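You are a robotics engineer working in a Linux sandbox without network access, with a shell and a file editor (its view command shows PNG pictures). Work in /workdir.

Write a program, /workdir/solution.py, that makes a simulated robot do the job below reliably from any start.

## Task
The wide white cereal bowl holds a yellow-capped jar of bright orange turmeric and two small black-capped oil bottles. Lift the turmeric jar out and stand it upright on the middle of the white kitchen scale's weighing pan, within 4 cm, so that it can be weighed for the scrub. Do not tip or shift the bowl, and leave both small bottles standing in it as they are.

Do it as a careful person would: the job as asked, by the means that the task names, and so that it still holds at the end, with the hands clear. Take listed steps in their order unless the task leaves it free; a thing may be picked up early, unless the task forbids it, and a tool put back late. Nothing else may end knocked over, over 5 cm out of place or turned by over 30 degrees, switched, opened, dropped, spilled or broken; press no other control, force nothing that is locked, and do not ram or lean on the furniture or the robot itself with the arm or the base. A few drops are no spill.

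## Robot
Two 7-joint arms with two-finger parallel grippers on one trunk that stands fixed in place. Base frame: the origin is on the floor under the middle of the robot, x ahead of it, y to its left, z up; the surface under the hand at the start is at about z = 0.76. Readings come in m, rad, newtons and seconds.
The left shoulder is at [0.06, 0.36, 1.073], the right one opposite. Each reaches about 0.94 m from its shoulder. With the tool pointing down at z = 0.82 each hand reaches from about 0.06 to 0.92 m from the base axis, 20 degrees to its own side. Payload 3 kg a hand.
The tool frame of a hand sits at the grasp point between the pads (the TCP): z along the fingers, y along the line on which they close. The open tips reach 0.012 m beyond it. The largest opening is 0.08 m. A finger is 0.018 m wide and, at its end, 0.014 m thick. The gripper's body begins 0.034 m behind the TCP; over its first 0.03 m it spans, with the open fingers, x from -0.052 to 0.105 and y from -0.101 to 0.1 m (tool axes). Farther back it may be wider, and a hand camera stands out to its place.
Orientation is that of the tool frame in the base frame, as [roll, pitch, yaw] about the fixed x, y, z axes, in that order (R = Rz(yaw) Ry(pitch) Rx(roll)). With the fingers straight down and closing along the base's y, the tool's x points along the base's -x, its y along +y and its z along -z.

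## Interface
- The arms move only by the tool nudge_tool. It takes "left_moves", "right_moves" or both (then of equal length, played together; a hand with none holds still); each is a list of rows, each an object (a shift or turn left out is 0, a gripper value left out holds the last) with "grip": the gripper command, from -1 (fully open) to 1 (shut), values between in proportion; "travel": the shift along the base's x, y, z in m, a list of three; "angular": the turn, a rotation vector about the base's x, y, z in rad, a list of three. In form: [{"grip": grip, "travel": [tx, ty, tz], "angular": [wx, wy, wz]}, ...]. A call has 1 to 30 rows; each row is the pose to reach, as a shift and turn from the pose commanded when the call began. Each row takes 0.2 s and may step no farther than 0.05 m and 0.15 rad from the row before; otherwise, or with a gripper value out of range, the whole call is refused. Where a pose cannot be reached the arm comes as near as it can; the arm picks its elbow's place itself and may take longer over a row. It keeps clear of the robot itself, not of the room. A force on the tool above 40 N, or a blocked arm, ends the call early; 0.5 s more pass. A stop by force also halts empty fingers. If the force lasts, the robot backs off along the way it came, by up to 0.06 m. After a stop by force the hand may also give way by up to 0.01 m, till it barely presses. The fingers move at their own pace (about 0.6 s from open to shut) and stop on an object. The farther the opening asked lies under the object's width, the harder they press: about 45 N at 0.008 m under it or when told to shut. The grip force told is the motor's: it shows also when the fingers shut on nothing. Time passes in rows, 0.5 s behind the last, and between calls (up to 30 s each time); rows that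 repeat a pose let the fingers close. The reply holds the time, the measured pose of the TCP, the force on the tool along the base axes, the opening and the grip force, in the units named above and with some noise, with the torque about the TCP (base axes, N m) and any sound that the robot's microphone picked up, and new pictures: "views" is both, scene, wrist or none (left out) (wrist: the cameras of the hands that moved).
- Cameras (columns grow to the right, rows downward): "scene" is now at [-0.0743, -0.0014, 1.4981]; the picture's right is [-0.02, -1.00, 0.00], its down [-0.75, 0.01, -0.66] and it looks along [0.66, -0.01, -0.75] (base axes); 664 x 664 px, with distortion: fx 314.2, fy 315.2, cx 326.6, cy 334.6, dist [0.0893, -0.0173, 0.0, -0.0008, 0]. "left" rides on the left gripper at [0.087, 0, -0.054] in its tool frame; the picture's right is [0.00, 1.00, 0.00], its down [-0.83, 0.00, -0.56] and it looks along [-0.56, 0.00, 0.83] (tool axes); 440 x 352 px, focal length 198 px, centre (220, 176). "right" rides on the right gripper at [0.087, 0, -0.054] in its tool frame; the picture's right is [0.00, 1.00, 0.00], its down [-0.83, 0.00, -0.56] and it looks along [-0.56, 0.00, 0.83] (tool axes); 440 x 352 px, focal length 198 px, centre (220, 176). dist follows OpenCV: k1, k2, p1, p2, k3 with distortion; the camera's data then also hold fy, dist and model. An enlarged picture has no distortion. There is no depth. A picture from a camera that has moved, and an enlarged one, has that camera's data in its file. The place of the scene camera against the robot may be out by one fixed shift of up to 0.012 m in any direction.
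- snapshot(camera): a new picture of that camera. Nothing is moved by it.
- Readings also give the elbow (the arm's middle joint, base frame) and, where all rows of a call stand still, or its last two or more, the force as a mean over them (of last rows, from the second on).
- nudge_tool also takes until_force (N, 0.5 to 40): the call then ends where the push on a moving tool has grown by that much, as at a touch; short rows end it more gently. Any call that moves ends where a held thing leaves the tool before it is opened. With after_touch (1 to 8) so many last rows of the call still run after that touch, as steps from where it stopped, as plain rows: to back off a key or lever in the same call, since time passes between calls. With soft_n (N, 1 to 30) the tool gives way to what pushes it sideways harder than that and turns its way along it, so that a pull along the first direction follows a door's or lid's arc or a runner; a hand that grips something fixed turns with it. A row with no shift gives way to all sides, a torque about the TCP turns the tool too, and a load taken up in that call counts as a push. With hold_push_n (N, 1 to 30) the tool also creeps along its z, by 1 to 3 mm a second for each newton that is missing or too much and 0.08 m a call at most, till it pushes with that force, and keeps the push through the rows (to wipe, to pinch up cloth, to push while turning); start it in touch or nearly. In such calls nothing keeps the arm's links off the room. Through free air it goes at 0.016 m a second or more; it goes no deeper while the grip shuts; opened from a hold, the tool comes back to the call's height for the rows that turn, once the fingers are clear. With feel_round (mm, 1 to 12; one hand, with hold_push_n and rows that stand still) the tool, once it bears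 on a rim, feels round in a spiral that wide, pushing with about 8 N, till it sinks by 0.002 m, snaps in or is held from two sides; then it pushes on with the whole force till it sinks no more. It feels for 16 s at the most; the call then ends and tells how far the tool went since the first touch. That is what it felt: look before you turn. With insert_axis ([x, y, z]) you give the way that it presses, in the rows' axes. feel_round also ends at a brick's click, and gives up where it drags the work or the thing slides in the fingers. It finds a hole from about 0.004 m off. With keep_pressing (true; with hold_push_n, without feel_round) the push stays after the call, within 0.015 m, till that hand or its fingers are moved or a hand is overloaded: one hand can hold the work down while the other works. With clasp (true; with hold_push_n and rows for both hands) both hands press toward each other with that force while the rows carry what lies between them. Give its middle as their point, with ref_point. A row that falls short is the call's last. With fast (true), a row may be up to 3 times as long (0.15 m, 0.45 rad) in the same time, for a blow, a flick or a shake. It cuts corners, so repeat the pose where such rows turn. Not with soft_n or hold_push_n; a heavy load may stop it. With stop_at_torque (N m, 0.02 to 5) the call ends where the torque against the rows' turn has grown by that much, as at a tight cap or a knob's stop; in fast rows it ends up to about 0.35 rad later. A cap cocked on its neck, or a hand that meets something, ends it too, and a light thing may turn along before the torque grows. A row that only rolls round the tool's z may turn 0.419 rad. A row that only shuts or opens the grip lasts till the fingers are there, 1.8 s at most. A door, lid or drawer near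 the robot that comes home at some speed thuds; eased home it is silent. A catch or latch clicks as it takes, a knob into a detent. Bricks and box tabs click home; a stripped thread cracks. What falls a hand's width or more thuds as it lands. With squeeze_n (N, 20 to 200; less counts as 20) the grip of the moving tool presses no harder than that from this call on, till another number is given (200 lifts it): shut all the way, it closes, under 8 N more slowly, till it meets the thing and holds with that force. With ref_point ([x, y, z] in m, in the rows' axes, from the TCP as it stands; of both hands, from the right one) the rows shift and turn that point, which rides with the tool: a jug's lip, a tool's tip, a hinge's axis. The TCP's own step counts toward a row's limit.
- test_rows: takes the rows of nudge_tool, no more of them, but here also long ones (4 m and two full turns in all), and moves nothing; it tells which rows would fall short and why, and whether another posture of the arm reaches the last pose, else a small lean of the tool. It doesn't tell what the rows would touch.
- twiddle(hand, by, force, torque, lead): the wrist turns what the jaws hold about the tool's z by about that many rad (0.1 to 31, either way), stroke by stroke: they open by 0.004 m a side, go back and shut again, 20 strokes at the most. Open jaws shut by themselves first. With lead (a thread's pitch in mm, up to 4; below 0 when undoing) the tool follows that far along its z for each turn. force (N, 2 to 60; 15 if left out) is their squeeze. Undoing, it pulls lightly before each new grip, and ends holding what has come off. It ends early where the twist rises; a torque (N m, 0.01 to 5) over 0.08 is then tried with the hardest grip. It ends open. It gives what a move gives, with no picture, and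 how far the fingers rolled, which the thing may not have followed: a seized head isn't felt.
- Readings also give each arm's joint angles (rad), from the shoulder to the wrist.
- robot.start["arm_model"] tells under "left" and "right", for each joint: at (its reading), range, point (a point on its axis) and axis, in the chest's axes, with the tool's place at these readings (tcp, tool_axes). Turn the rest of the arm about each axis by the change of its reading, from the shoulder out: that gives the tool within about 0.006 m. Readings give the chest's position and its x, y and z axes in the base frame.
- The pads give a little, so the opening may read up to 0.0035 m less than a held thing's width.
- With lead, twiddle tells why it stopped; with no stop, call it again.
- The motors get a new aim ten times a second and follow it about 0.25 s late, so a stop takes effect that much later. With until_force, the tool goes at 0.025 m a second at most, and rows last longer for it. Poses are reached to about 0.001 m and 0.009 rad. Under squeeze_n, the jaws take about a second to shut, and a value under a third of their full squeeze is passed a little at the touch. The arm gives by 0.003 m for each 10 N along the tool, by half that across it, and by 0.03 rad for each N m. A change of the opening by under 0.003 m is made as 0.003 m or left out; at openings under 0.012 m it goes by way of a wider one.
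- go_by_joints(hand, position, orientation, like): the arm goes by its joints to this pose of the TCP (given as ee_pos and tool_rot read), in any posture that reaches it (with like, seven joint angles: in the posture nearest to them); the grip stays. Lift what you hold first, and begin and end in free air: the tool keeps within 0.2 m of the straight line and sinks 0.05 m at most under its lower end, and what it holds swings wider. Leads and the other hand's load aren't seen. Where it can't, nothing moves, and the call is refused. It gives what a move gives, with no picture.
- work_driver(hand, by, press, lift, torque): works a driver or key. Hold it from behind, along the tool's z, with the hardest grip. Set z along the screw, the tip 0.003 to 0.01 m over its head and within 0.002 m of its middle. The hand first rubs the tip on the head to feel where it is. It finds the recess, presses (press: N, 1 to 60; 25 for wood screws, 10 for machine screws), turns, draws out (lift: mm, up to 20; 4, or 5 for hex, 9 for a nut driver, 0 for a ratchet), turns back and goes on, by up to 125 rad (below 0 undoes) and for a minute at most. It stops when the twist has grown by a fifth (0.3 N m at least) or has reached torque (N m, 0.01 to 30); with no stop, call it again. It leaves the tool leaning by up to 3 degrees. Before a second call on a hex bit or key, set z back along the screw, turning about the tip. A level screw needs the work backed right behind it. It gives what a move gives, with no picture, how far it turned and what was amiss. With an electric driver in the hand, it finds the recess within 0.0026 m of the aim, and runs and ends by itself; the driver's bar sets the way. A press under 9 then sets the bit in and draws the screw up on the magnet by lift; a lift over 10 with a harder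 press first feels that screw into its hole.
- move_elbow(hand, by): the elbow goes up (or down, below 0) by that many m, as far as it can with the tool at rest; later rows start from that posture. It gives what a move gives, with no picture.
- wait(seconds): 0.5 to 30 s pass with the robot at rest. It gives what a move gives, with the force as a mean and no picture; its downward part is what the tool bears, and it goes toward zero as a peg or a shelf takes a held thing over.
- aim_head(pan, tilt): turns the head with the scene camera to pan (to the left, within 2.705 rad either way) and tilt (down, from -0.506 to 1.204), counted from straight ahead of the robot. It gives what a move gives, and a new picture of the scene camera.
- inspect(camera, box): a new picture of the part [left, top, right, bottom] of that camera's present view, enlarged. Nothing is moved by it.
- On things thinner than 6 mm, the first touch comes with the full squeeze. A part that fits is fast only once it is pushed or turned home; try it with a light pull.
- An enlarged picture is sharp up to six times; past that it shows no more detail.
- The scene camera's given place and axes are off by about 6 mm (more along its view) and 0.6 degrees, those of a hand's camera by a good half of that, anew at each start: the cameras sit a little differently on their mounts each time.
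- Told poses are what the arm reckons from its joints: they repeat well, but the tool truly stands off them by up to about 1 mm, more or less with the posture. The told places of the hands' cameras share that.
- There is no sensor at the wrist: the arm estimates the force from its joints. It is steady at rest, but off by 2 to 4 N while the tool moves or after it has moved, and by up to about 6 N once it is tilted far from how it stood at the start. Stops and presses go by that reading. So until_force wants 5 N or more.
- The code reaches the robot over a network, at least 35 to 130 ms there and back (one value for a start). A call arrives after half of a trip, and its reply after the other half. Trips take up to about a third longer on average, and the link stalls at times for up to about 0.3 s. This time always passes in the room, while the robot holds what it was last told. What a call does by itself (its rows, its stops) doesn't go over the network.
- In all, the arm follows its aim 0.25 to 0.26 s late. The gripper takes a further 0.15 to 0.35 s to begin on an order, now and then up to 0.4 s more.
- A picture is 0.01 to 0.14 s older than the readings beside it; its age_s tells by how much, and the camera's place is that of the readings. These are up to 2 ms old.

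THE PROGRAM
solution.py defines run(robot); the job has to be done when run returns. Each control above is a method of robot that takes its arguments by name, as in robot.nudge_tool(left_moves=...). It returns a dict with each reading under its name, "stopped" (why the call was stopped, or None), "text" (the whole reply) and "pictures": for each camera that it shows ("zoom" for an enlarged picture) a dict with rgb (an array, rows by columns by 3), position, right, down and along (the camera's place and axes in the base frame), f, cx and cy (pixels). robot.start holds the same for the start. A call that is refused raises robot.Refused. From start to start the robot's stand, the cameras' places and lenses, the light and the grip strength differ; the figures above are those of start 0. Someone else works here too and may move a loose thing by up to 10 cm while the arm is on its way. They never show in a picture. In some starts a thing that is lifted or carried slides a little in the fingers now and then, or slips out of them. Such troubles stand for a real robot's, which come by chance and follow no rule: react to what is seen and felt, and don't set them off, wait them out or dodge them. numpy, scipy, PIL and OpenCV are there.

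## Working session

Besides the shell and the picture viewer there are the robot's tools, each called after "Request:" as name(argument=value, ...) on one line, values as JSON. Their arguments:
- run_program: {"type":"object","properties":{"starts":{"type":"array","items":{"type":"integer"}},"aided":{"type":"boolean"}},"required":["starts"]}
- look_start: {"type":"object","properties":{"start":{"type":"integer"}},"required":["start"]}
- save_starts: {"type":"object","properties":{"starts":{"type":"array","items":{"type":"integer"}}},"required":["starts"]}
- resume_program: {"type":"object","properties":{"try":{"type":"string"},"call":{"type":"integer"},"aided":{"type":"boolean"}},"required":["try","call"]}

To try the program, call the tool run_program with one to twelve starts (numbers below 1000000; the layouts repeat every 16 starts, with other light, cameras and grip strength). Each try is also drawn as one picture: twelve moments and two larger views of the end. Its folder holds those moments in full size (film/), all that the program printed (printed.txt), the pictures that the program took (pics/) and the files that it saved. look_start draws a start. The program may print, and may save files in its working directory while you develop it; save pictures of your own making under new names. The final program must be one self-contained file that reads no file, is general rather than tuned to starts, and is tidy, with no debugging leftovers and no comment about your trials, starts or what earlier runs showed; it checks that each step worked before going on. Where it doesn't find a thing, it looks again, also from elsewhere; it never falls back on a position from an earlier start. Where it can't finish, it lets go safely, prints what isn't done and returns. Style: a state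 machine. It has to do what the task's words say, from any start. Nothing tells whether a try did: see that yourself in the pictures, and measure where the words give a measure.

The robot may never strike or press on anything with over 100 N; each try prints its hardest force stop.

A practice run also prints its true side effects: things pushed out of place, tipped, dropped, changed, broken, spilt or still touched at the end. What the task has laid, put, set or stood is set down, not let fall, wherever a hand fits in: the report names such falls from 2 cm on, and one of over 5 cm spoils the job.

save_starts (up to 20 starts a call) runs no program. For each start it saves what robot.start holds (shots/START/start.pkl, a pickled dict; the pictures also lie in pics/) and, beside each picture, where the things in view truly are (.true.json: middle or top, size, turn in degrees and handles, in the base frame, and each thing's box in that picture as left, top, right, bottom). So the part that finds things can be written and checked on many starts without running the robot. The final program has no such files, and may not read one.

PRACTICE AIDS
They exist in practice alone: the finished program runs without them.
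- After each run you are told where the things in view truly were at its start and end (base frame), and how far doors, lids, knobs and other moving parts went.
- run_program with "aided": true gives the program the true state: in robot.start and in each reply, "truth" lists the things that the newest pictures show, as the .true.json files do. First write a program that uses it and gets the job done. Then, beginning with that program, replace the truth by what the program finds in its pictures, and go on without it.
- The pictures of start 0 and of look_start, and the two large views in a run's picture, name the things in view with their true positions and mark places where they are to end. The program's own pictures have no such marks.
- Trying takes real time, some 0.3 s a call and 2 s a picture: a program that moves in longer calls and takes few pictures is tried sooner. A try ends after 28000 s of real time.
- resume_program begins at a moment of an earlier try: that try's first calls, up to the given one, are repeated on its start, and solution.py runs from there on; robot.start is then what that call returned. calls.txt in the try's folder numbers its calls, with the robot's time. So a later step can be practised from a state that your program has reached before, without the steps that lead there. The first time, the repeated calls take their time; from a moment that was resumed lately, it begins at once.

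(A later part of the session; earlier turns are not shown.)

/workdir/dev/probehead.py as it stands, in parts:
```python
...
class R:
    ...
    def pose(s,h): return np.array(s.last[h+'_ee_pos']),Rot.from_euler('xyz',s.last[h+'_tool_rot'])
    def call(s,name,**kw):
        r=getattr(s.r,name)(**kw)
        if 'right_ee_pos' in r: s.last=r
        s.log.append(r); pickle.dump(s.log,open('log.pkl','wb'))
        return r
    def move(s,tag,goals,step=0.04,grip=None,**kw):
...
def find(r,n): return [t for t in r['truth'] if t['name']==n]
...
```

Request:
run_program(starts=[0,4,6,7,9,10,11,12,13,14,15,16], aided=true)

```text
start 0: the program ran to its end; ended at 27 s after 13 calls; force stops 0; side effects: tea tree oil tipped; tea tree oil was pushed out of place; picture: runs/006_start0/film.png
truly, at the start (base frame, m): turmeric jar middle [0.53, 0.083, 0.82], turned -90.0 degrees; kitchen scale pan top [0.743, -0.175, 0.778], turned -90.0 degrees; cereal bowl middle [0.53, 0.1, 0.794], turned -90.0 degrees; lavender oil bottle middle [0.539, 0.118, 0.809], turned -87.0 degrees; tea tree oil bottle middle [0.508, 0.112, 0.812], turned -95.0 degrees; lid middle [0.531, 0.086, 0.864], turned -90.0 degrees; lid middle [0.539, 0.118, 0.843], turned -87.0 degrees; lid middle [0.508, 0.113, 0.846], turned -95.0 degrees; mixing spatula middle [0.72, 0.125, 0.762], turned -12.0 degrees; kitchen scale tare button middle [0.639, -0.23, 0.779], slid to -0.0 (shut 0.0, open 0.002); large measuring spoon middle [0.765, 0.258, 0.769], turned 20.0 degrees; kitchen scale middle [0.725, -0.175, 0.769], turned -90.0 degrees; quilted glass jar middle [0.761, 0.351, 0.811], turned -90.0 degrees; medium measuring spoon middle [0.759, 0.05, 0.766], turned 7.0 degrees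; small measuring spoon middle [0.741, 0.001, 0.765], turned -2.0 degrees; honey bottle middle [0.766, 0.441, 0.788], turned -66.0 degrees
truly, at the end (base frame, m): turmeric jar middle [0.744, -0.177, 0.828], turned -91.0 degrees; kitchen scale pan top [0.743, -0.175, 0.778], turned -90.0 degrees; cereal bowl middle [0.53, 0.1, 0.794], turned -90.0 degrees; lavender oil bottle middle [0.54, 0.117, 0.808], turned -85.0 degrees; tea tree oil bottle middle [0.506, 0.118, 0.803], turned -108.0 degrees; lid middle [0.744, -0.177, 0.872], turned -91.0 degrees; kitchen scale middle [0.725, -0.175, 0.769], turned -90.0 degrees; kitchen scale tare button middle [0.639, -0.23, 0.779], slid to -0.0 (shut 0.0, open 0.002); small measuring spoon middle [0.741, 0.001, 0.765], turned -2.0 degrees; medium measuring spoon middle [0.759, 0.05, 0.766], turned 7.0 degrees; face cloth middle [0.994, -0.144, 0.763], its own corners [[0.839, 0.014, 0.763], [0.836, -0.288, 0.763], [1.14, -0.296, 0.763], [1.142, 0.006, 0.763]], 100% lying open; mixing spatula middle [0.72, 0.125, 0.762], turned -12.0 degrees; lid middle [0.539, 0.116, 0.843], turned -85.0 degrees; ramekin middle [0.965, 0.07, 0.783], turned -90.0 degrees; vanilla cap middle [0.71, 0.645, 0.858], turned -78.0 degrees; vanilla extract bottle middle [0.71, 0.645, 0.811], turned -78.0 degrees
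truly, parts that move: kitchen scale tare button slides from 0 (shut) to 2 (open) mm: -0 at the start, -0 to -0 on the way, -0 at the end

start 4: the program ran to its end; ended at 28 s after 13 calls; force stops 0; side effects: none; picture: runs/006_start4/film.png
truly, at the start (base frame, m): turmeric jar middle [0.48, 0.133, 0.82], turned -90.0 degrees; kitchen scale pan top [0.693, -0.125, 0.778], turned -90.0 degrees; cereal bowl middle [0.48, 0.15, 0.794], turned -90.0 degrees; lavender oil bottle middle [0.489, 0.168, 0.809], turned -87.0 degrees; tea tree oil bottle middle [0.458, 0.162, 0.812], turned -95.0 degrees; lid middle [0.481, 0.136, 0.864], turned -90.0 degrees; lid middle [0.489, 0.168, 0.843], turned -87.0 degrees; lid middle [0.458, 0.163, 0.846], turned -95.0 degrees; kitchen scale tare button middle [0.589, -0.18, 0.779], slid to -0.0 (shut 0.0, open 0.002); kitchen scale middle [0.675, -0.125, 0.769], turned -90.0 degrees; mixing spatula middle [0.67, 0.175, 0.762], turned -12.0 degrees; large measuring spoon middle [0.715, 0.308, 0.769], turned 20.0 degrees; quilted glass jar middle [0.711, 0.401, 0.811], turned -90.0 degrees; medium measuring spoon middle [0.709, 0.1, 0.766], turned 7.0 degrees; small measuring spoon middle [0.691, 0.051, 0.765], turned -2.0 degrees; honey bottle middle [0.716, 0.491, 0.788], turned -66.0 degrees
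truly, at the end (base frame, m): turmeric jar middle [0.483, 0.133, 0.82], turned -95.0 degrees; kitchen scale pan top [0.693, -0.125, 0.778], turned -90.0 degrees; cereal bowl middle [0.48, 0.15, 0.794], turned -90.0 degrees; lavender oil bottle middle [0.49, 0.169, 0.809], turned -86.0 degrees; tea tree oil bottle middle [0.46, 0.161, 0.809], turned -97.0 degrees; kitchen scale middle [0.675, -0.125, 0.769], turned -90.0 degrees; kitchen scale tare button middle [0.589, -0.18, 0.779], slid to -0.0 (shut 0.0, open 0.002); small measuring spoon middle [0.691, 0.051, 0.765], turned -2.0 degrees; medium measuring spoon middle [0.709, 0.1, 0.766], turned 7.0 degrees; face cloth middle [0.944, -0.094, 0.763], its own corners [[0.789, 0.064, 0.763], [0.786, -0.238, 0.763], [1.09, -0.246, 0.763], [1.092, 0.056, 0.763]], 100% lying open; lid middle [0.48, 0.135, 0.865], turned -95.0 degrees; mixing spatula middle [0.67, 0.175, 0.762], turned -12.0 degrees; vanilla cap middle [0.66, 0.695, 0.858], turned -78.0 degrees; lid middle [0.489, 0.17, 0.843], turned -86.0 degrees; ramekin middle [0.915, 0.12, 0.783], turned -90.0 degrees; lid middle [0.459, 0.163, 0.844], turned -97.0 degrees
truly, parts that move: kitchen scale tare button slides from 0 (shut) to 2 (open) mm: -0 at the start, -0 to -0 on the way, -0 at the end

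start 6: the program ran to its end; ended at 27 s after 13 calls; force stops 0; side effects: tea tree oil tipped; tea tree oil was pushed out of place; picture: runs/006_start6/film.png
truly, at the start (base frame, m): turmeric jar middle [0.53, 0.083, 0.82], turned -90.0 degrees; kitchen scale pan top [0.743, -0.175, 0.778], turned -90.0 degrees; cereal bowl middle [0.53, 0.1, 0.794], turned -90.0 degrees; lavender oil bottle middle [0.539, 0.118, 0.809], turned -87.0 degrees; tea tree oil bottle middle [0.508, 0.112, 0.812], turned -95.0 degrees; lid middle [0.531, 0.086, 0.864], turned -90.0 degrees; lid middle [0.539, 0.118, 0.843], turned -87.0 degrees; lid middle [0.508, 0.113, 0.846], turned -95.0 degrees; kitchen scale tare button middle [0.639, -0.23, 0.779], slid to -0.0 (shut 0.0, open 0.002); mixing spatula middle [0.72, 0.125, 0.762], turned -12.0 degrees; medium measuring spoon middle [0.759, 0.05, 0.766], turned 7.0 degrees; large measuring spoon middle [0.765, 0.258, 0.769], turned 20.0 degrees; quilted glass jar middle [0.761, 0.351, 0.811], turned -90.0 degrees; small measuring spoon middle [0.741, 0.001, 0.765], turned -2.0 degrees; kitchen scale middle [0.725, -0.175, 0.769], turned -90.0 degrees; honey bottle middle [0.766, 0.441, 0.788], turned -66.0 degrees
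truly, at the end (base frame, m): turmeric jar middle [0.742, -0.178, 0.828], turned -90.0 degrees; kitchen scale pan top [0.743, -0.175, 0.778], turned -90.0 degrees; cereal bowl middle [0.53, 0.1, 0.794], turned -90.0 degrees; lavender oil bottle middle [0.539, 0.117, 0.808], turned -86.0 degrees; tea tree oil bottle middle [0.507, 0.114, 0.801], turned -119.0 degrees; lid middle [0.742, -0.178, 0.872], turned -90.0 degrees; kitchen scale middle [0.725, -0.175, 0.769], turned -90.0 degrees; kitchen scale tare button middle [0.639, -0.23, 0.779], slid to -0.0 (shut 0.0, open 0.002); small measuring spoon middle [0.741, 0.001, 0.765], turned -2.0 degrees; medium measuring spoon middle [0.759, 0.05, 0.766], turned 7.0 degrees; face cloth middle [0.994, -0.144, 0.763], its own corners [[0.839, 0.014, 0.763], [0.836, -0.288, 0.763], [1.14, -0.296, 0.763], [1.142, 0.006, 0.763]], 100% lying open; mixing spatula middle [0.72, 0.125, 0.762], turned -12.0 degrees; lid middle [0.539, 0.116, 0.843], turned -86.0 degrees; ramekin middle [0.965, 0.07, 0.783], turned -90.0 degrees; vanilla cap middle [0.71, 0.645, 0.858], turned -78.0 degrees; vanilla extract bottle middle [0.71, 0.645, 0.811], turned -78.0 degrees
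truly, parts that move: kitchen scale tare button slides from 0 (shut) to 2 (open) mm: -0 at the start, -0 to -0 on the way, -0 at the end

start 7: the program ran to its end; ended at 27 s after 13 calls; force stops 0; side effects: none; picture: runs/006_start7/film.png
truly, at the start (base frame, m): turmeric jar middle [0.48, 0.133, 0.82], turned -90.0 degrees; kitchen scale pan top [0.693, -0.125, 0.778], turned -90.0 degrees; cereal bowl middle [0.48, 0.15, 0.794], turned -90.0 degrees; lavender oil bottle middle [0.489, 0.168, 0.809], turned -87.0 degrees; tea tree oil bottle middle [0.458, 0.162, 0.812], turned -95.0 degrees; lid middle [0.481, 0.136, 0.864], turned -90.0 degrees; lid middle [0.489, 0.168, 0.843], turned -87.0 degrees; lid middle [0.458, 0.163, 0.846], turned -95.0 degrees; kitchen scale tare button middle [0.589, -0.18, 0.779], slid to -0.0 (shut 0.0, open 0.002); mixing spatula middle [0.67, 0.175, 0.762], turned -12.0 degrees; medium measuring spoon middle [0.709, 0.1, 0.766], turned 7.0 degrees; large measuring spoon middle [0.715, 0.308, 0.769], turned 20.0 degrees; small measuring spoon middle [0.691, 0.051, 0.765], turned -2.0 degrees; quilted glass jar middle [0.711, 0.401, 0.811], turned -90.0 degrees; kitchen scale middle [0.675, -0.125, 0.769], turned -90.0 degrees; honey bottle middle [0.716, 0.491, 0.788], turned -66.0 degrees
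truly, at the end (base frame, m): turmeric jar middle [0.693, -0.133, 0.828], turned -91.0 degrees; kitchen scale pan top [0.693, -0.125, 0.778], turned -90.0 degrees; cereal bowl middle [0.48, 0.15, 0.794], turned -90.0 degrees; lavender oil bottle middle [0.491, 0.166, 0.808], turned -80.0 degrees; tea tree oil bottle middle [0.461, 0.157, 0.808], turned -102.0 degrees; lid middle [0.693, -0.133, 0.872], turned -91.0 degrees; kitchen scale middle [0.675, -0.125, 0.769], turned -90.0 degrees; kitchen scale tare button middle [0.589, -0.18, 0.779], slid to -0.0 (shut 0.0, open 0.002); small measuring spoon middle [0.691, 0.051, 0.765], turned -2.0 degrees; medium measuring spoon middle [0.709, 0.1, 0.766], turned 7.0 degrees; face cloth middle [0.944, -0.094, 0.763], its own corners [[0.789, 0.064, 0.763], [0.786, -0.238, 0.763], [1.09, -0.246, 0.763], [1.092, 0.056, 0.763]], 100% lying open; mixing spatula middle [0.67, 0.175, 0.762], turned -12.0 degrees; lid middle [0.491, 0.166, 0.843], turned -80.0 degrees; ramekin middle [0.915, 0.12, 0.783], turned -90.0 degrees; lid middle [0.461, 0.157, 0.842], turned -102.0 degrees; honey bottle middle [0.716, 0.491, 0.788], turned -66.0 degrees
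truly, parts that move: kitchen scale tare button slides from 0 (shut) to 2 (open) mm: -0 at the start, -0 to -0 on the way, -0 at the end

start 9: the program crashed; ended at 3 s after 1 calls; force stops 0; side effects: none; picture: runs/006_start9/film.png
truly, at the start (base frame, m): turmeric jar middle [0.53, 0.083, 0.82], turned -90.0 degrees; kitchen scale pan top [0.743, -0.175, 0.778], turned -90.0 degrees; cereal bowl middle [0.53, 0.1, 0.794], turned -90.0 degrees; lavender oil bottle middle [0.539, 0.118, 0.809], turned -87.0 degrees; tea tree oil bottle middle [0.508, 0.112, 0.812], turned -95.0 degrees; lid middle [0.539, 0.118, 0.843], turned -87.0 degrees; lid middle [0.531, 0.086, 0.864], turned -90.0 degrees; lid middle [0.508, 0.113, 0.846], turned -95.0 degrees; quilted glass jar middle [0.761, 0.351, 0.811], turned -90.0 degrees; large measuring spoon middle [0.765, 0.258, 0.769], turned 20.0 degrees; mixing spatula middle [0.72, 0.125, 0.762], turned -12.0 degrees; kitchen scale tare button middle [0.639, -0.23, 0.779], slid to -0.0 (shut 0.0, open 0.002); honey bottle middle [0.766, 0.441, 0.788], turned -66.0 degrees; medium measuring spoon middle [0.759, 0.05, 0.766], turned 7.0 degrees; kitchen scale middle [0.725, -0.175, 0.769], turned -90.0 degrees; small measuring spoon middle [0.741, 0.001, 0.765], turned -2.0 degrees
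truly, at the end (base frame, m): turmeric jar middle [0.53, 0.083, 0.82], turned -90.0 degrees; kitchen scale pan top [0.743, -0.175, 0.778], turned -90.0 degrees; cereal bowl middle [0.53, 0.1, 0.794], turned -90.0 degrees; lavender oil bottle middle [0.539, 0.118, 0.809], turned -87.0 degrees; tea tree oil bottle middle [0.508, 0.112, 0.812], turned -95.0 degrees; kitchen scale tare button middle [0.639, -0.23, 0.779], slid to -0.0 (shut 0.0, open 0.002); kitchen scale middle [0.725, -0.175, 0.769], turned -90.0 degrees; vanilla cap middle [0.71, 0.645, 0.858], turned -78.0 degrees; vanilla extract bottle middle [0.71, 0.645, 0.811], turned -78.0 degrees; metal screw band middle [0.735, 0.548, 0.768], turned -60.0 degrees; honey bottle middle [0.766, 0.441, 0.788], turned -66.0 degrees; flat metal lid middle [0.735, 0.548, 0.761], turned -76.0 degrees
truly, parts that move: kitchen scale tare button slides from 0 (shut) to 2 (open) mm: -0 at the start, -0 to -0 on the way, -0 at the end
Traceback (most recent call last):
  File "solution.py", line 36, in run
    r=s.move('park',{'left':([0.45,0.52,1.10],q)},**V); c=capof(r)
                                                          ~~~~~^^^
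  File "solution.py", line 30, in capof
    def capof(r): return np.array([t for t in find(r,'lid') if t['size'][0]>0.03][0]['centre'])
                                  ~~~~~~~~~~~~~~~~~~~~~~~~~~~~~~~~~~~~~~~~~~~~~~~^^^
IndexError: list index out of range

start 10: the program ran to its end; ended at 27 s after 13 calls; force stops 0; side effects: tea tree oil tipped; tea tree oil was pushed out of place; picture: runs/006_start10/film.png
truly, at the start (base frame, m): turmeric jar middle [0.48, 0.133, 0.82], turned -90.0 degrees; kitchen scale pan top [0.693, -0.125, 0.778], turned -90.0 degrees; cereal bowl middle [0.48, 0.15, 0.794], turned -90.0 degrees; lavender oil bottle middle [0.489, 0.168, 0.809], turned -87.0 degrees; tea tree oil bottle middle [0.458, 0.162, 0.812], turned -95.0 degrees; lid middle [0.489, 0.168, 0.843], turned -87.0 degrees; lid middle [0.481, 0.136, 0.864], turned -90.0 degrees; lid middle [0.458, 0.163, 0.846], turned -95.0 degrees; kitchen scale tare button middle [0.589, -0.18, 0.779], slid to -0.0 (shut 0.0, open 0.002); kitchen scale middle [0.675, -0.125, 0.769], turned -90.0 degrees; mixing spatula middle [0.67, 0.175, 0.762], turned -12.0 degrees; quilted glass jar middle [0.711, 0.401, 0.811], turned -90.0 degrees; large measuring spoon middle [0.715, 0.308, 0.769], turned 20.0 degrees; medium measuring spoon middle [0.709, 0.1, 0.766], turned 7.0 degrees; small measuring spoon middle [0.691, 0.051, 0.765], turned -2.0 degrees; honey bottle middle [0.716, 0.491, 0.788], turned -66.0 degrees
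truly, at the end (base frame, m): turmeric jar middle [0.675, -0.128, 0.828], turned -90.0 degrees; kitchen scale pan top [0.693, -0.125, 0.778], turned -90.0 degrees; cereal bowl middle [0.48, 0.15, 0.794], turned -90.0 degrees; lavender oil bottle middle [0.491, 0.167, 0.808], turned -84.0 degrees; tea tree oil bottle middle [0.462, 0.154, 0.792], turned -150.0 degrees; lid middle [0.675, -0.128, 0.872], turned -90.0 degrees; kitchen scale middle [0.675, -0.125, 0.769], turned -90.0 degrees; kitchen scale tare button middle [0.589, -0.18, 0.779], slid to -0.0 (shut 0.0, open 0.002); small measuring spoon middle [0.691, 0.051, 0.765], turned -2.0 degrees; medium measuring spoon middle [0.709, 0.1, 0.766], turned 7.0 degrees; face cloth middle [0.944, -0.094, 0.763], its own corners [[0.789, 0.064, 0.763], [0.786, -0.238, 0.763], [1.09, -0.246, 0.763], [1.092, 0.056, 0.763]], 100% lying open; mixing spatula middle [0.67, 0.175, 0.762], turned -12.0 degrees; vanilla cap middle [0.66, 0.695, 0.858], turned -78.0 degrees; lid middle [0.491, 0.165, 0.843], turned -84.0 degrees; ramekin middle [0.915, 0.12, 0.783], turned -90.0 degrees; honey bottle middle [0.716, 0.491, 0.788], turned -66.0 degrees
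truly, parts that move: kitchen scale tare button slides from 0 (shut) to 2 (open) mm: -0 at the start, -0 to -0 on the way, -0 at the end

start 11: the program ran to its end; ended at 27 s after 13 calls; force stops 0; side effects: tea tree oil tipped; tea tree oil was pushed out of place; picture: runs/006_start11/film.png
truly, at the start (base frame, m): turmeric jar middle [0.53, 0.133, 0.82], turned -90.0 degrees; kitchen scale pan top [0.743, -0.125, 0.778], turned -90.0 degrees; cereal bowl middle [0.53, 0.15, 0.794], turned -90.0 degrees; lavender oil bottle middle [0.539, 0.168, 0.809], turned -87.0 degrees; tea tree oil bottle middle [0.508, 0.162, 0.812], turned -95.0 degrees; kitchen scale tare button middle [0.639, -0.18, 0.779], slid to -0.0 (shut 0.0, open 0.002); lid middle [0.531, 0.136, 0.864], turned -90.0 degrees; lid middle [0.508, 0.163, 0.846], turned -95.0 degrees; lid middle [0.539, 0.168, 0.843], turned -87.0 degrees; kitchen scale middle [0.725, -0.125, 0.769], turned -90.0 degrees; small measuring spoon middle [0.741, 0.051, 0.765], turned -2.0 degrees; mixing spatula middle [0.72, 0.175, 0.762], turned -12.0 degrees; quilted glass jar middle [0.761, 0.401, 0.811], turned -90.0 degrees; large measuring spoon middle [0.765, 0.308, 0.769], turned 20.0 degrees; medium measuring spoon middle [0.759, 0.1, 0.766], turned 7.0 degrees
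truly, at the end (base frame, m): turmeric jar middle [0.743, -0.129, 0.828], turned -90.0 degrees; kitchen scale pan top [0.743, -0.125, 0.778], turned -90.0 degrees; cereal bowl middle [0.53, 0.15, 0.794], turned -90.0 degrees; lavender oil bottle middle [0.541, 0.166, 0.808], turned -82.0 degrees; tea tree oil bottle middle [0.513, 0.151, 0.791], turned -144.0 degrees; lid middle [0.743, -0.129, 0.872], turned -90.0 degrees; kitchen scale middle [0.725, -0.125, 0.769], turned -90.0 degrees; kitchen scale tare button middle [0.639, -0.18, 0.779], slid to -0.0 (shut 0.0, open 0.002); small measuring spoon middle [0.741, 0.051, 0.765], turned -2.0 degrees; medium measuring spoon middle [0.759, 0.1, 0.766], turned 7.0 degrees; face cloth middle [0.994, -0.094, 0.763], its own corners [[0.839, 0.064, 0.763], [0.836, -0.238, 0.763], [1.14, -0.246, 0.763], [1.142, 0.056, 0.763]], 100% lying open; mixing spatula middle [0.72, 0.175, 0.762], turned -12.0 degrees; lid middle [0.542, 0.165, 0.843], turned -82.0 degrees; ramekin middle [0.965, 0.12, 0.783], turned -90.0 degrees; lid middle [0.502, 0.183, 0.798], turned -144.0 degrees; honey bottle middle [0.766, 0.491, 0.788], turned -66.0 degrees
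truly, parts that move: kitchen scale tare button slides from 0 (shut) to 2 (open) mm: -0 at the start, -0 to -0 on the way, -0 at the end

start 12: the program ran to its end; ended at 27 s after 13 calls; force stops 0; side effects: tea tree oil tipped; tea tree oil was pushed out of place; picture: runs/006_start12/film.png
truly, at the start (base frame, m): turmeric jar middle [0.53, 0.133, 0.82], turned -90.0 degrees; kitchen scale pan top [0.743, -0.125, 0.778], turned -90.0 degrees; cereal bowl middle [0.53, 0.15, 0.794], turned -90.0 degrees; lavender oil bottle middle [0.539, 0.168, 0.809], turned -87.0 degrees; tea tree oil bottle middle [0.508, 0.162, 0.812], turned -95.0 degrees; lid middle [0.508, 0.163, 0.846], turned -95.0 degrees; lid middle [0.531, 0.136, 0.864], turned -90.0 degrees; lid middle [0.539, 0.168, 0.843], turned -87.0 degrees; mixing spatula middle [0.72, 0.175, 0.762], turned -12.0 degrees; kitchen scale tare button middle [0.639, -0.18, 0.779], slid to -0.0 (shut 0.0, open 0.002); quilted glass jar middle [0.761, 0.401, 0.811], turned -90.0 degrees; large measuring spoon middle [0.765, 0.308, 0.769], turned 20.0 degrees; medium measuring spoon middle [0.759, 0.1, 0.766], turned 7.0 degrees; small measuring spoon middle [0.741, 0.051, 0.765], turned -2.0 degrees; kitchen scale middle [0.725, -0.125, 0.769], turned -90.0 degrees; honey bottle middle [0.766, 0.491, 0.788], turned -66.0 degrees
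truly, at the end (base frame, m): turmeric jar middle [0.742, -0.128, 0.828], turned -90.0 degrees; kitchen scale pan top [0.743, -0.125, 0.778], turned -90.0 degrees; cereal bowl middle [0.53, 0.15, 0.794], turned -90.0 degrees; lavender oil bottle middle [0.541, 0.166, 0.808], turned -84.0 degrees; tea tree oil bottle middle [0.511, 0.155, 0.792], turned -135.0 degrees; lid middle [0.742, -0.128, 0.872], turned -90.0 degrees; kitchen scale middle [0.725, -0.125, 0.769], turned -90.0 degrees; kitchen scale tare button middle [0.639, -0.18, 0.779], slid to -0.0 (shut 0.0, open 0.002); small measuring spoon middle [0.741, 0.051, 0.765], turned -2.0 degrees; medium measuring spoon middle [0.759, 0.1, 0.766], turned 7.0 degrees; face cloth middle [0.994, -0.094, 0.763], its own corners [[0.839, 0.064, 0.763], [0.836, -0.238, 0.763], [1.14, -0.246, 0.763], [1.142, 0.056, 0.763]], 100% lying open; mixing spatula middle [0.72, 0.175, 0.762], turned -12.0 degrees; lid middle [0.541, 0.165, 0.843], turned -84.0 degrees; ramekin middle [0.965, 0.12, 0.783], turned -90.0 degrees; lid middle [0.505, 0.187, 0.801], turned -135.0 degrees; honey bottle middle [0.766, 0.491, 0.788], turned -66.0 degrees
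truly, parts that move: kitchen scale tare button slides from 0 (shut) to 2 (open) mm: -0 at the start, -0 to -0 on the way, -0 at the end

start 13: the program crashed; ended at 3 s after 1 calls; force stops 0; side effects: none; picture: runs/006_start13/film.png
truly, at the start (base frame, m): turmeric jar middle [0.53, 0.133, 0.82], turned -90.0 degrees; kitchen scale pan top [0.743, -0.125, 0.778], turned -90.0 degrees; cereal bowl middle [0.53, 0.15, 0.794], turned -90.0 degrees; lavender oil bottle middle [0.539, 0.168, 0.809], turned -87.0 degrees; tea tree oil bottle middle [0.508, 0.162, 0.812], turned -95.0 degrees; lid middle [0.531, 0.136, 0.864], turned -90.0 degrees; lid middle [0.508, 0.163, 0.846], turned -95.0 degrees; lid middle [0.539, 0.168, 0.843], turned -87.0 degrees; kitchen scale tare button middle [0.639, -0.18, 0.779], slid to -0.0 (shut 0.0, open 0.002); kitchen scale middle [0.725, -0.125, 0.769], turned -90.0 degrees; mixing spatula middle [0.72, 0.175, 0.762], turned -12.0 degrees; medium measuring spoon middle [0.759, 0.1, 0.766], turned 7.0 degrees; large measuring spoon middle [0.765, 0.308, 0.769], turned 20.0 degrees; quilted glass jar middle [0.761, 0.401, 0.811], turned -90.0 degrees; small measuring spoon middle [0.741, 0.051, 0.765], turned -2.0 degrees; honey bottle middle [0.766, 0.491, 0.788], turned -66.0 degrees
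truly, at the end (base frame, m): turmeric jar middle [0.53, 0.133, 0.82], turned -90.0 degrees; kitchen scale pan top [0.743, -0.125, 0.778], turned -90.0 degrees; cereal bowl middle [0.53, 0.15, 0.794], turned -90.0 degrees; lavender oil bottle middle [0.539, 0.168, 0.809], turned -87.0 degrees; tea tree oil bottle middle [0.508, 0.162, 0.812], turned -95.0 degrees; kitchen scale tare button middle [0.639, -0.18, 0.779], slid to -0.0 (shut 0.0, open 0.002); kitchen scale middle [0.725, -0.125, 0.769], turned -90.0 degrees; vanilla cap middle [0.71, 0.695, 0.858], turned -78.0 degrees; vanilla extract bottle middle [0.71, 0.695, 0.811], turned -78.0 degrees; honey bottle middle [0.766, 0.491, 0.788], turned -66.0 degrees; lid middle [0.508, 0.163, 0.846], turned -95.0 degrees; lid middle [0.539, 0.168, 0.843], turned -87.0 degrees; metal screw band middle [0.735, 0.598, 0.768], turned -60.0 degrees; small measuring spoon middle [0.741, 0.051, 0.765], turned -2.0 degrees; quilted glass jar middle [0.761, 0.401, 0.811], turned -90.0 degrees; flat metal lid middle [0.735, 0.598, 0.761], turned -76.0 degrees
truly, parts that move: kitchen scale tare button slides from 0 (shut) to 2 (open) mm: -0 at the start, -0 to -0 on the way, -0 at the end
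Traceback (most recent call last):
  File "solution.py", line 36, in run
    r=s.move('park',{'left':([0.45,0.52,1.10],q)},**V); c=capof(r)
                                                          ~~~~~^^^
  File "solution.py", line 30, in capof
    def capof(r): return np.array([t for t in find(r,'lid') if t['size'][0]>0.03][0]['centre'])
                                  ~~~~~~~~~~~~~~~~~~~~~~~~~~~~~~~~~~~~~~~~~~~~~~~^^^
IndexError: list index out of range

start 14: the program crashed; ended at 3 s after 1 calls; force stops 0; side effects: none; picture: runs/006_start14/film.png
truly, at the start (base frame, m): turmeric jar middle [0.53, 0.134, 0.82], turned -90.0 degrees; kitchen scale pan top [0.743, -0.125, 0.778], turned -90.0 degrees; cereal bowl middle [0.53, 0.15, 0.794], turned -90.0 degrees; lavender oil bottle middle [0.539, 0.169, 0.809], turned -87.0 degrees; tea tree oil bottle middle [0.508, 0.163, 0.812], turned -95.0 degrees; lid middle [0.531, 0.136, 0.864], turned -90.0 degrees; lid middle [0.539, 0.168, 0.843], turned -87.0 degrees; kitchen scale tare button middle [0.639, -0.18, 0.779], slid to -0.0 (shut 0.0, open 0.002); lid middle [0.508, 0.163, 0.846], turned -95.0 degrees; kitchen scale middle [0.725, -0.125, 0.769], turned -90.0 degrees; quilted glass jar middle [0.761, 0.401, 0.811], turned -90.0 degrees; mixing spatula middle [0.72, 0.175, 0.762], turned -12.0 degrees; large measuring spoon middle [0.765, 0.308, 0.769], turned 20.0 degrees; medium measuring spoon middle [0.759, 0.1, 0.766], turned 7.0 degrees; honey bottle middle [0.766, 0.491, 0.788], turned -66.0 degrees; small measuring spoon middle [0.741, 0.051, 0.765], turned -2.0 degrees
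truly, at the end (base frame, m): turmeric jar middle [0.53, 0.134, 0.82], turned -90.0 degrees; kitchen scale pan top [0.743, -0.125, 0.778], turned -90.0 degrees; cereal bowl middle [0.53, 0.15, 0.794], turned -90.0 degrees; lavender oil bottle middle [0.539, 0.169, 0.809], turned -87.0 degrees; tea tree oil bottle middle [0.508, 0.163, 0.812], turned -95.0 degrees; kitchen scale tare button middle [0.639, -0.18, 0.779], slid to -0.0 (shut 0.0, open 0.002); kitchen scale middle [0.725, -0.125, 0.769], turned -90.0 degrees; honey bottle middle [0.766, 0.491, 0.788], turned -66.0 degrees; lid middle [0.508, 0.163, 0.846], turned -95.0 degrees; lid middle [0.539, 0.168, 0.843], turned -87.0 degrees; metal screw band middle [0.735, 0.599, 0.768], turned -60.0 degrees; quilted glass jar middle [0.761, 0.401, 0.811], turned -90.0 degrees
truly, parts that move: kitchen scale tare button slides from 0 (shut) to 2 (open) mm: -0 at the start, -0 to -0 on the way, -0 at the end
Traceback (most recent call last):
  File "solution.py", line 36, in run
    r=s.move('park',{'left':([0.45,0.52,1.10],q)},**V); c=capof(r)
                                                          ~~~~~^^^
  File "solution.py", line 30, in capof
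    def capof(r): return np.array([t for t in find(r,'lid') if t['size'][0]>0.03][0]['centre'])
                                  ~~~~~~~~~~~~~~~~~~~~~~~~~~~~~~~~~~~~~~~~~~~~~~~^^^
IndexError: list index out of range

start 15: the program ran to its end; ended at 27 s after 13 calls; force stops 0; side effects: none; picture: runs/006_start15/film.png
truly, at the start (base frame, m): turmeric jar middle [0.53, 0.133, 0.82], turned -90.0 degrees; kitchen scale pan top [0.743, -0.125, 0.778], turned -90.0 degrees; cereal bowl middle [0.53, 0.15, 0.794], turned -90.0 degrees; lavender oil bottle middle [0.539, 0.168, 0.809], turned -87.0 degrees; tea tree oil bottle middle [0.508, 0.162, 0.812], turned -95.0 degrees; lid middle [0.531, 0.136, 0.864], turned -90.0 degrees; lid middle [0.508, 0.163, 0.846], turned -95.0 degrees; lid middle [0.539, 0.168, 0.843], turned -87.0 degrees; kitchen scale tare button middle [0.639, -0.18, 0.779], slid to -0.0 (shut 0.0, open 0.002); kitchen scale middle [0.725, -0.125, 0.769], turned -90.0 degrees; mixing spatula middle [0.72, 0.175, 0.762], turned -12.0 degrees; quilted glass jar middle [0.761, 0.401, 0.811], turned -90.0 degrees; large measuring spoon middle [0.765, 0.308, 0.769], turned 20.0 degrees
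truly, at the end (base frame, m): turmeric jar middle [0.742, -0.128, 0.828], turned -91.0 degrees; kitchen scale pan top [0.743, -0.125, 0.778], turned -90.0 degrees; cereal bowl middle [0.53, 0.15, 0.794], turned -90.0 degrees; lavender oil bottle middle [0.538, 0.168, 0.808], turned -89.0 degrees; tea tree oil bottle middle [0.53, 0.138, 0.808], turned -89.0 degrees; lid middle [0.742, -0.128, 0.872], turned -91.0 degrees; kitchen scale middle [0.725, -0.125, 0.769], turned -90.0 degrees; kitchen scale tare button middle [0.639, -0.18, 0.779], slid to -0.0 (shut 0.0, open 0.002); small measuring spoon middle [0.741, 0.051, 0.765], turned -2.0 degrees; medium measuring spoon middle [0.759, 0.1, 0.766], turned 7.0 degrees; face cloth middle [0.994, -0.094, 0.763], its own corners [[0.839, 0.064, 0.763], [0.836, -0.238, 0.763], [1.14, -0.246, 0.763], [1.142, 0.056, 0.763]], 100% lying open; mixing spatula middle [0.72, 0.175, 0.762], turned -12.0 degrees; lid middle [0.529, 0.138, 0.843], turned -89.0 degrees; lid middle [0.538, 0.167, 0.843], turned -89.0 degrees; ramekin middle [0.965, 0.12, 0.783], turned -90.0 degrees; honey bottle middle [0.766, 0.491, 0.788], turned -66.0 degrees
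truly, parts that move: kitchen scale tare button slides from 0 (shut) to 2 (open) mm: -0 at the start, -0 to -0 on the way, -0 at the end

start 16: the program ran to its end; ended at 27 s after 13 calls; force stops 0; side effects: tea tree oil tipped; tea tree oil was pushed out of place; picture: runs/006_start16/film.png
truly, at the start (base frame, m): turmeric jar middle [0.53, 0.083, 0.82], turned -90.0 degrees; kitchen scale pan top [0.743, -0.175, 0.778], turned -90.0 degrees; cereal bowl middle [0.53, 0.1, 0.794], turned -90.0 degrees; lavender oil bottle middle [0.539, 0.118, 0.809], turned -87.0 degrees; tea tree oil bottle middle [0.508, 0.112, 0.812], turned -95.0 degrees; lid middle [0.531, 0.086, 0.864], turned -90.0 degrees; lid middle [0.539, 0.118, 0.843], turned -87.0 degrees; lid middle [0.508, 0.113, 0.846], turned -95.0 degrees; kitchen scale tare button middle [0.639, -0.23, 0.779], slid to -0.0 (shut 0.0, open 0.002); kitchen scale middle [0.725, -0.175, 0.769], turned -90.0 degrees; mixing spatula middle [0.72, 0.125, 0.762], turned -12.0 degrees; quilted glass jar middle [0.761, 0.351, 0.811], turned -90.0 degrees; large measuring spoon middle [0.765, 0.258, 0.769], turned 20.0 degrees; medium measuring spoon middle [0.759, 0.05, 0.766], turned 7.0 degrees; small measuring spoon middle [0.741, 0.001, 0.765], turned -2.0 degrees; honey bottle middle [0.766, 0.441, 0.788], turned -66.0 degrees
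truly, at the end (base frame, m): turmeric jar middle [0.723, -0.184, 0.828], turned -91.0 degrees; kitchen scale pan top [0.743, -0.175, 0.778], turned -90.0 degrees; cereal bowl middle [0.53, 0.1, 0.794], turned -90.0 degrees; lavender oil bottle middle [0.545, 0.115, 0.809], turned -75.0 degrees; tea tree oil bottle middle [0.513, 0.111, 0.793], turned -130.0 degrees; lid middle [0.723, -0.184, 0.872], turned -91.0 degrees; kitchen scale middle [0.725, -0.175, 0.769], turned -90.0 degrees; kitchen scale tare button middle [0.639, -0.23, 0.779], slid to -0.0 (shut 0.0, open 0.002); small measuring spoon middle [0.741, 0.001, 0.765], turned -2.0 degrees; medium measuring spoon middle [0.759, 0.05, 0.766], turned 7.0 degrees; face cloth middle [0.994, -0.144, 0.763], its own corners [[0.839, 0.014, 0.763], [0.836, -0.288, 0.763], [1.14, -0.296, 0.763], [1.142, 0.006, 0.763]], 100% lying open; mixing spatula middle [0.72, 0.125, 0.762], turned -12.0 degrees; lid middle [0.547, 0.115, 0.843], turned -75.0 degrees; ramekin middle [0.965, 0.07, 0.783], turned -90.0 degrees; vanilla extract bottle middle [0.71, 0.645, 0.811], turned -78.0 degrees; lid middle [0.517, 0.144, 0.802], turned -130.0 degrees
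truly, parts that move: kitchen scale tare button slides from 0 (shut) to 2 (open) mm: -0 at the start, -0 to -0 on the way, -0 at the end
```

```bash
cd /workdir; for d in runs/006_*; do echo == $d; grep MOVED $d/log.txt | grep -v oil; grep -E '^(shut|lift|carry|lower|touch|up)' $d/log.txt | sed 's/stopped in row.*the force on the tool changed.*tool got/TOUCH/' | sed -E 's/ None//; s/\[[^]]*\] \[[^]]*\] 0/0/; s/jar \[\(//; s/\)\]//' | awk '{k=$5$6$7$8; if (k!=p || NF>8) printf "%s | ", $0; p=k} END {print ""}' | cut -c1-520; done
```

```text
== runs/006_start0
shut 11.5 0.0413 45.3 [-0.0, -0.001, -0.026], 3 | lift 13.9 0.0413 44.9 [-0.0, -0.001, -0.025], 3 | lift 16.1 0.0413 45.0 [-0.0, -0.002, -0.026], 3 | carry 18.1 0.0413 45.1 [0.0, -0.002, -0.026], 3 | carry 20.3 0.0413 44.3 [0.001, -0.002, -0.026], 0 | touch 24.4 TOUCH 0.0413 44.9 [0.001, -0.001, -0.026], 0 | up 27.2 0.0799 0.1 [0.001, -0.001, -0.12], 0 | 
== runs/006_start10
shut 11.5 0.0414 21.3 [-0.0, -0.001, -0.026], 3 | lift 13.9 0.0415 22.4 [-0.001, -0.001, -0.025], 3 | lift 16.0 0.0415 21.8 [-0.0, -0.001, -0.026], 3 | carry 18.0 0.0414 21.9 [0.0, 0.0, -0.027], 1 | lower 20.7 0.0414 22.0 [-0.001, 0.001, -0.027], 1 | touch 24.0 TOUCH 0.0414 22.2 [0.0, -0.0, -0.027], 1 | up 26.9 0.08 0.0 [-0.018, -0.003, -0.119], 0 | 
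== runs/006_start11
shut 11.9 0.0412 43.9 [0.0, -0.001, -0.025], 3 | lift 16.3 0.0412 43.7 [-0.0, -0.001, -0.025], 3 | carry 18.3 0.0412 43.7 [0.0, -0.001, -0.026], 3 | carry 20.2 0.0412 43.7 [0.0, -0.002, -0.025], 3 | lower 21.0 0.0412 44.1 [-0.001, -0.001, -0.025], 3 | touch 24.4 TOUCH 0.0412 43.9 [0.0, -0.001, -0.025], 3 | up 27.2 0.08 0.0 [-0.0, -0.004, -0.12], 0 | 
== runs/006_start12
shut 11.7 0.0414 32.6 [0.001, -0.001, -0.025], 3 | lift 14.1 0.0414 33.5 [0.0, -0.001, -0.025], 3 | lift 16.3 0.0414 33.5 [-0.0, -0.001, -0.025], 3 | carry 18.2 0.0414 33.4 [0.0, -0.001, -0.024], 3 | carry 20.3 0.0414 32.8 [0.001, -0.002, -0.024], 3 | lower 21.0 0.0414 32.8 [0.0, -0.001, -0.025], 3 | touch 24.4 TOUCH 0.0414 32.9 [-0.0, -0.001, -0.024], 3 | up 27.2 0.0799 0.0 [-0.001, -0.002, -0.12], 0 | 
== runs/006_start13

== runs/006_start14

== runs/006_start15
shut 11.9 0.0413 34.7 [-0.0, -0.001, -0.025], 2 | lift 14.3 0.0413 34.9 [-0.0, -0.001, -0.026], 3 | lift 16.4 0.0413 35.4 [-0.0, -0.002, -0.025], 3 | carry 18.4 0.0413 34.4 [-0.0, -0.001, -0.026], 2 | carry 20.4 0.0413 34.5 [-0.0, -0.002, -0.026], 2 | lower 21.2 0.0413 34.5 [-0.0, -0.002, -0.026], 3 | touch 24.6 TOUCH 0.0413 34.6 [0.0, -0.001, -0.025], 2 | up 27.4 0.0799 0.0 [-0.001, -0.003, -0.119], 0 | 
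== runs/006_start16
shut 11.8 0.0413 40.9 [-0.0, -0.001, -0.025], 3 | lift 13.9 0.0413 41.2 [-0.0, -0.002, -0.026], 3 | lift 16.1 0.0413 40.8 [-0.0, -0.001, -0.026], 3 | carry 18.0 0.0413 40.5 [0.001, -0.004, -0.027], 0 | lower 20.7 0.0411 40.5 [0.001, -0.003, -0.027], 0 | touch 24.1 TOUCH 0.0411 40.2 [0.001, -0.004, -0.027], 0 | up 26.9 0.08 0.1 [-0.021, -0.009, -0.12], 0 | 
== runs/006_start4
shut 11.9 0.0414 31.8 [-0.001, -0.001, -0.025], 3 | lift 14.3 0.0382 31.4 [0.0, -0.001, -0.056], 4 | lift 15.8 stopped in row 6 (right hand): the held thing left the tool; the commanded pose is now the measured one 0.0 17.1 [0.002, -0.002, -0.106], 4 | carry 17.8 0.0 16.4 [-0.104, 0.127, -0.125], 4 | carry 19.7 0.0 16.9 [-0.211, 0.259, -0.082], 4 | lower 20.5 0.0 16.5 [-0.209, 0.258, -0.068], 4 | touch 24.4 0.0 17.0 [-0.21, 0.258, -0.018], 4 | up 27.5 0.08 0.0 [-0.21, 0.258, -0.128], 4 | 
== runs/006_start6
shut 12.2 0.0414 29.7 [0.0, -0.001, -0.026], 3 | lift 14.4 0.0414 29.6 [-0.0, -0.002, -0.026], 3 | lift 16.5 0.0414 29.9 [-0.001, -0.001, -0.026], 2 | carry 18.5 0.0414 30.2 [0.0, -0.002, -0.026], 3 | lower 21.2 0.0414 30.1 [-0.0, -0.001, -0.026], 2 | touch 24.5 TOUCH 0.0414 29.8 [-0.0, -0.001, -0.026], 3 | up 27.4 0.0799 0.0 [-0.001, -0.003, -0.12], 0 | 
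== runs/006_start7
shut 12.4 0.0414 20.5 [0.0, -0.001, -0.026], 3 | lift 14.8 0.0389 20.8 [-0.002, -0.0, -0.046], 8 | lift 16.9 0.0389 21.1 [-0.001, 0.0, -0.046], 8 | carry 18.9 0.0389 21.0 [-0.001, -0.0, -0.046], 8 | lower 21.7 0.0389 20.4 [-0.001, 0.0, -0.045], 8 | touch 23.7 TOUCH 0.0389 21.4 [-0.0, 0.0, -0.045], 8 | up 26.5 0.08 0.0 [0.0, -0.008, -0.12], 0 | 
== runs/006_start9
```

```bash
cd /workdir; for s in 0 6 10 11 12 15 16 7; do echo == $s; awk '/MOVED/{printf "%s ; ", $0; next} {printf "<%s> ", $1} END {print ""}' runs/006_start$s/log.txt | sed 's/ *MOVED//g; s/ oil bottle//g; s/  */ /g'; done; for s in 1 2 3 5; do echo == old $s; awk '/MOVED/{printf "%s ; ", $0; next} {printf "<%s> ", $1} END {print ""}' runs/004_start$s/log.txt | sed 's/ *MOVED//g; s/ oil bottle//g; s/  */ /g'; done; tail -n 4 runs/006_start10/log.txt | cut -c1-330; ls runs/006_start12/film
```

```text
== 0
<park> <view> <hover> <down> <shut> <lift> lavender [ 0.001 -0.001 -0.001] -86.0 3 ; tea tree [ 0.001 -0.001 -0.001] -98.0 1 ; <lift> tea tree [-0.003 0.007 -0.008] -108.0 51 ; <carry> <carry> <lower> <touch> <open> <up> 
== 6
<park> <view> <hover> <down> <shut> <lift> tea tree [ 0.001 -0.001 -0.001] -97.0 1 ; <lift> tea tree [-0.002 0.003 -0.01 ] -119.0 57 ; <carry> <carry> <lower> <touch> <open> <up> 
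== 10
<park> <view> <hover> <down> <shut> <lift> lavender [ 0.001 -0.001 -0.001] -86.0 3 ; tea tree [ 0.001 -0.001 -0.001] -98.0 1 ; <lift> tea tree [ 0.003 -0.007 -0.019] -150.0 76 ; <carry> <carry> <lower> <touch> <open> <up> 
== 11
<park> <view> <hover> <down> <shut> <lift> lavender [ 0.001 -0.001 -0.001] -86.0 3 ; tea tree [ 0.001 -0.001 -0.001] -97.0 1 ; <lift> tea tree [ 0.004 -0.01 -0.02 ] -144.0 78 ; <carry> <carry> <lower> <touch> <open> <up> 
== 12
<park> <view> <hover> <down> <shut> <lift> lavender [ 0.001 -0.001 -0.001] -86.0 2 ; <lift> tea tree [ 0.003 -0.007 -0.02 ] -135.0 76 ; <carry> <carry> <lower> <touch> <open> <up> 
== 15
<park> <view> <hover> <down> <shut> <lift> lavender [ 0.001 -0.001 -0.001] -86.0 3 ; tea tree [ 0.001 -0.001 -0.001] -98.0 1 ; <lift> tea tree [ 0.004 -0.013 0.021] -99.0 13 ; <carry> lavender [-0.002 0.001 0. ] -89.0 1 ; tea tree [ 0.017 -0.01 -0.024] -89.0 0 ; <carry> <lower> <touch> <open> <up> 
== 16
<park> <view> <hover> <down> <shut> <lift> lavender [ 0.001 -0.001 -0.001] -85.0 3 ; tea tree [ 0.001 -0.002 -0.001] -97.0 1 ; <lift> lavender [ 0.005 -0.002 0.001] -75.0 3 ; tea tree [ 0.004 0.001 -0.018] -130.0 74 ; <carry> <carry> <lower> <touch> <open> <up> 
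== 7
<park> <view> <hover> <down> <shut> <lift> lavender [ 0.003 -0.001 0. ] -81.0 1 ; tea tree [ 0.003 0. -0.003] -103.0 7 ; <lift> lavender [-0.001 -0.001 -0.001] -80.0 0 ; tea tree [ 0. -0.005 -0.001] -102.0 0 ; <carry> <carry> <lower> <touch> <open> <up> 
== old 1
<park> <view> <hover> <hover> <down> <shut> lavender [0. 0.002 0. ] -87.0 1 ; tea tree [0. 0.002 0. ] -95.0 2 ; <lift> lavender [ 0.001 -0.003 -0.001] -86.0 2 ; tea tree [ 0.001 -0.001 -0.001] -96.0 4 ; <lift> lavender [0.001 0.001 0.001] -86.0 2 ; <lift> lavender [-0.001 -0.001 -0.001] -84.0 1 ; tea tree [ 0.001 -0.005 -0.003] -99.0 2 ; <lift> <lift> tea tree [ 0.001 -0.002 0. ] -99.0 0 ; <carry> <carry> <lower> <touch> <open> <up> 
== old 2
<park> <view> <hover> <hover> <down> <shut> lavender [0. 0.002 0. ] -87.0 1 ; tea tree [0. 0.002 0. ] -95.0 3 ; <lift> <lift> lavender [ 0.001 -0.003 0. ] -86.0 2 ; tea tree [ 0.001 -0.002 -0.001] -97.0 3 ; <lift> tea tree [ 0.001 -0.004 -0.003] -102.0 2 ; <lift> <lift> tea tree [ 0.001 -0.002 0. ] -102.0 1 ; <carry> <carry> <lower> <touch> <open> <up> 
== old 3
<park> <view> <hover> <hover> <down> <shut> <lift> <lift> <lift> lavender [ 0.001 -0.001 -0.001] -86.0 3 ; tea tree [ 0.002 -0.004 -0.002] -100.0 2 ; <lift> <lift> tea tree [ 0. -0.003 -0.001] -103.0 6 ; <carry> <carry> <lower> <touch> <open> <up> 
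== old 5
<park> <view> <hover> <hover> <down> <shut> <lift> tea tree [ 0.001 -0.001 -0.001] -97.0 2 ; <lift> lavender [ 0.001 -0.002 -0.001] -86.0 2 ; <lift> tea tree [ 0.001 -0.004 -0.002] -102.0 0 ; <lift> <lift> tea tree [ 0. -0.002 -0.001] -104.0 2 ; <carry> <carry> <lower> <touch> <open> <up> 
lower 20.7 None [0.6936, -0.1246, 0.888] [0.1, -0.9, 1.0] 0.0414 22.0 jar [([-0.001, 0.001, -0.027], 1)]
touch 24.0 stopped in row 14 (right hand): the force on the tool changed by as much as was asked; the commanded pose now lies on the row's line, as far along as the tool got [0.694, -0.1248, 0.855] [-0.2, -1.2, 1.3] 0.0414 22.2 jar [([0.0, -0.0, -0.027], 1)]
open 25.3 None [0.6929, -0.125, 0.855] [-0.3, -0.9, 0.6] 0.08 0.1 jar [([-0.018, -0.003, -0.027], 0)]
up 26.9 None [0.693, -0.1248, 0.9474] [0.4, -0.3, -0.9] 0.08 0.0 jar [([-0.018, -0.003, -0.119], 0)]
00_0s.png
01_0s.png
02_5s.png
03_5s.png
04_10s.png
05_10s.png
06_16s.png
07_16s.png
08_24s.png
09_24s.png
10_27s.png
11_27s.png
```

```bash
cd /workdir; cat >> dev/probehead.py <<'E'
def show(tag,r):
    o=[tag]
    b=np.array(find(r,'cereal bowl')[0]['centre']); b[2]=0
    for n in ('turmeric jar','tea tree oil bottle','lavender oil bottle'):
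        t=find(r,n)[0]; o.append('%s %s t%s y%d'%(n[:3],np.round((np.array(t['centre'])-b)*1000).astype(int).tolist(),t['tilt'],t['yaw']))
    o.append(str([np.round((np.array(t['centre'])-b)*1000).astype(int).tolist() for t in find(r,'lid') if t['size'][0]<0.03 and t['centre'][0]<b[0]]))
    print(*o,r['right_width'])
E
(cat dev/probehead.py; cat <<'E'
def run(robot):
    s=R(robot); g,q=s.pose('right')
    s.call('snapshot',camera='scene')
    for z in list(range(10,41,10))+list(range(46,112,6)):
        show(z,s.move('lift',{'right':(g+[0,0,z/1000],q)},step=0.005))
E
) > solution.py
```

```text
(no output)
```

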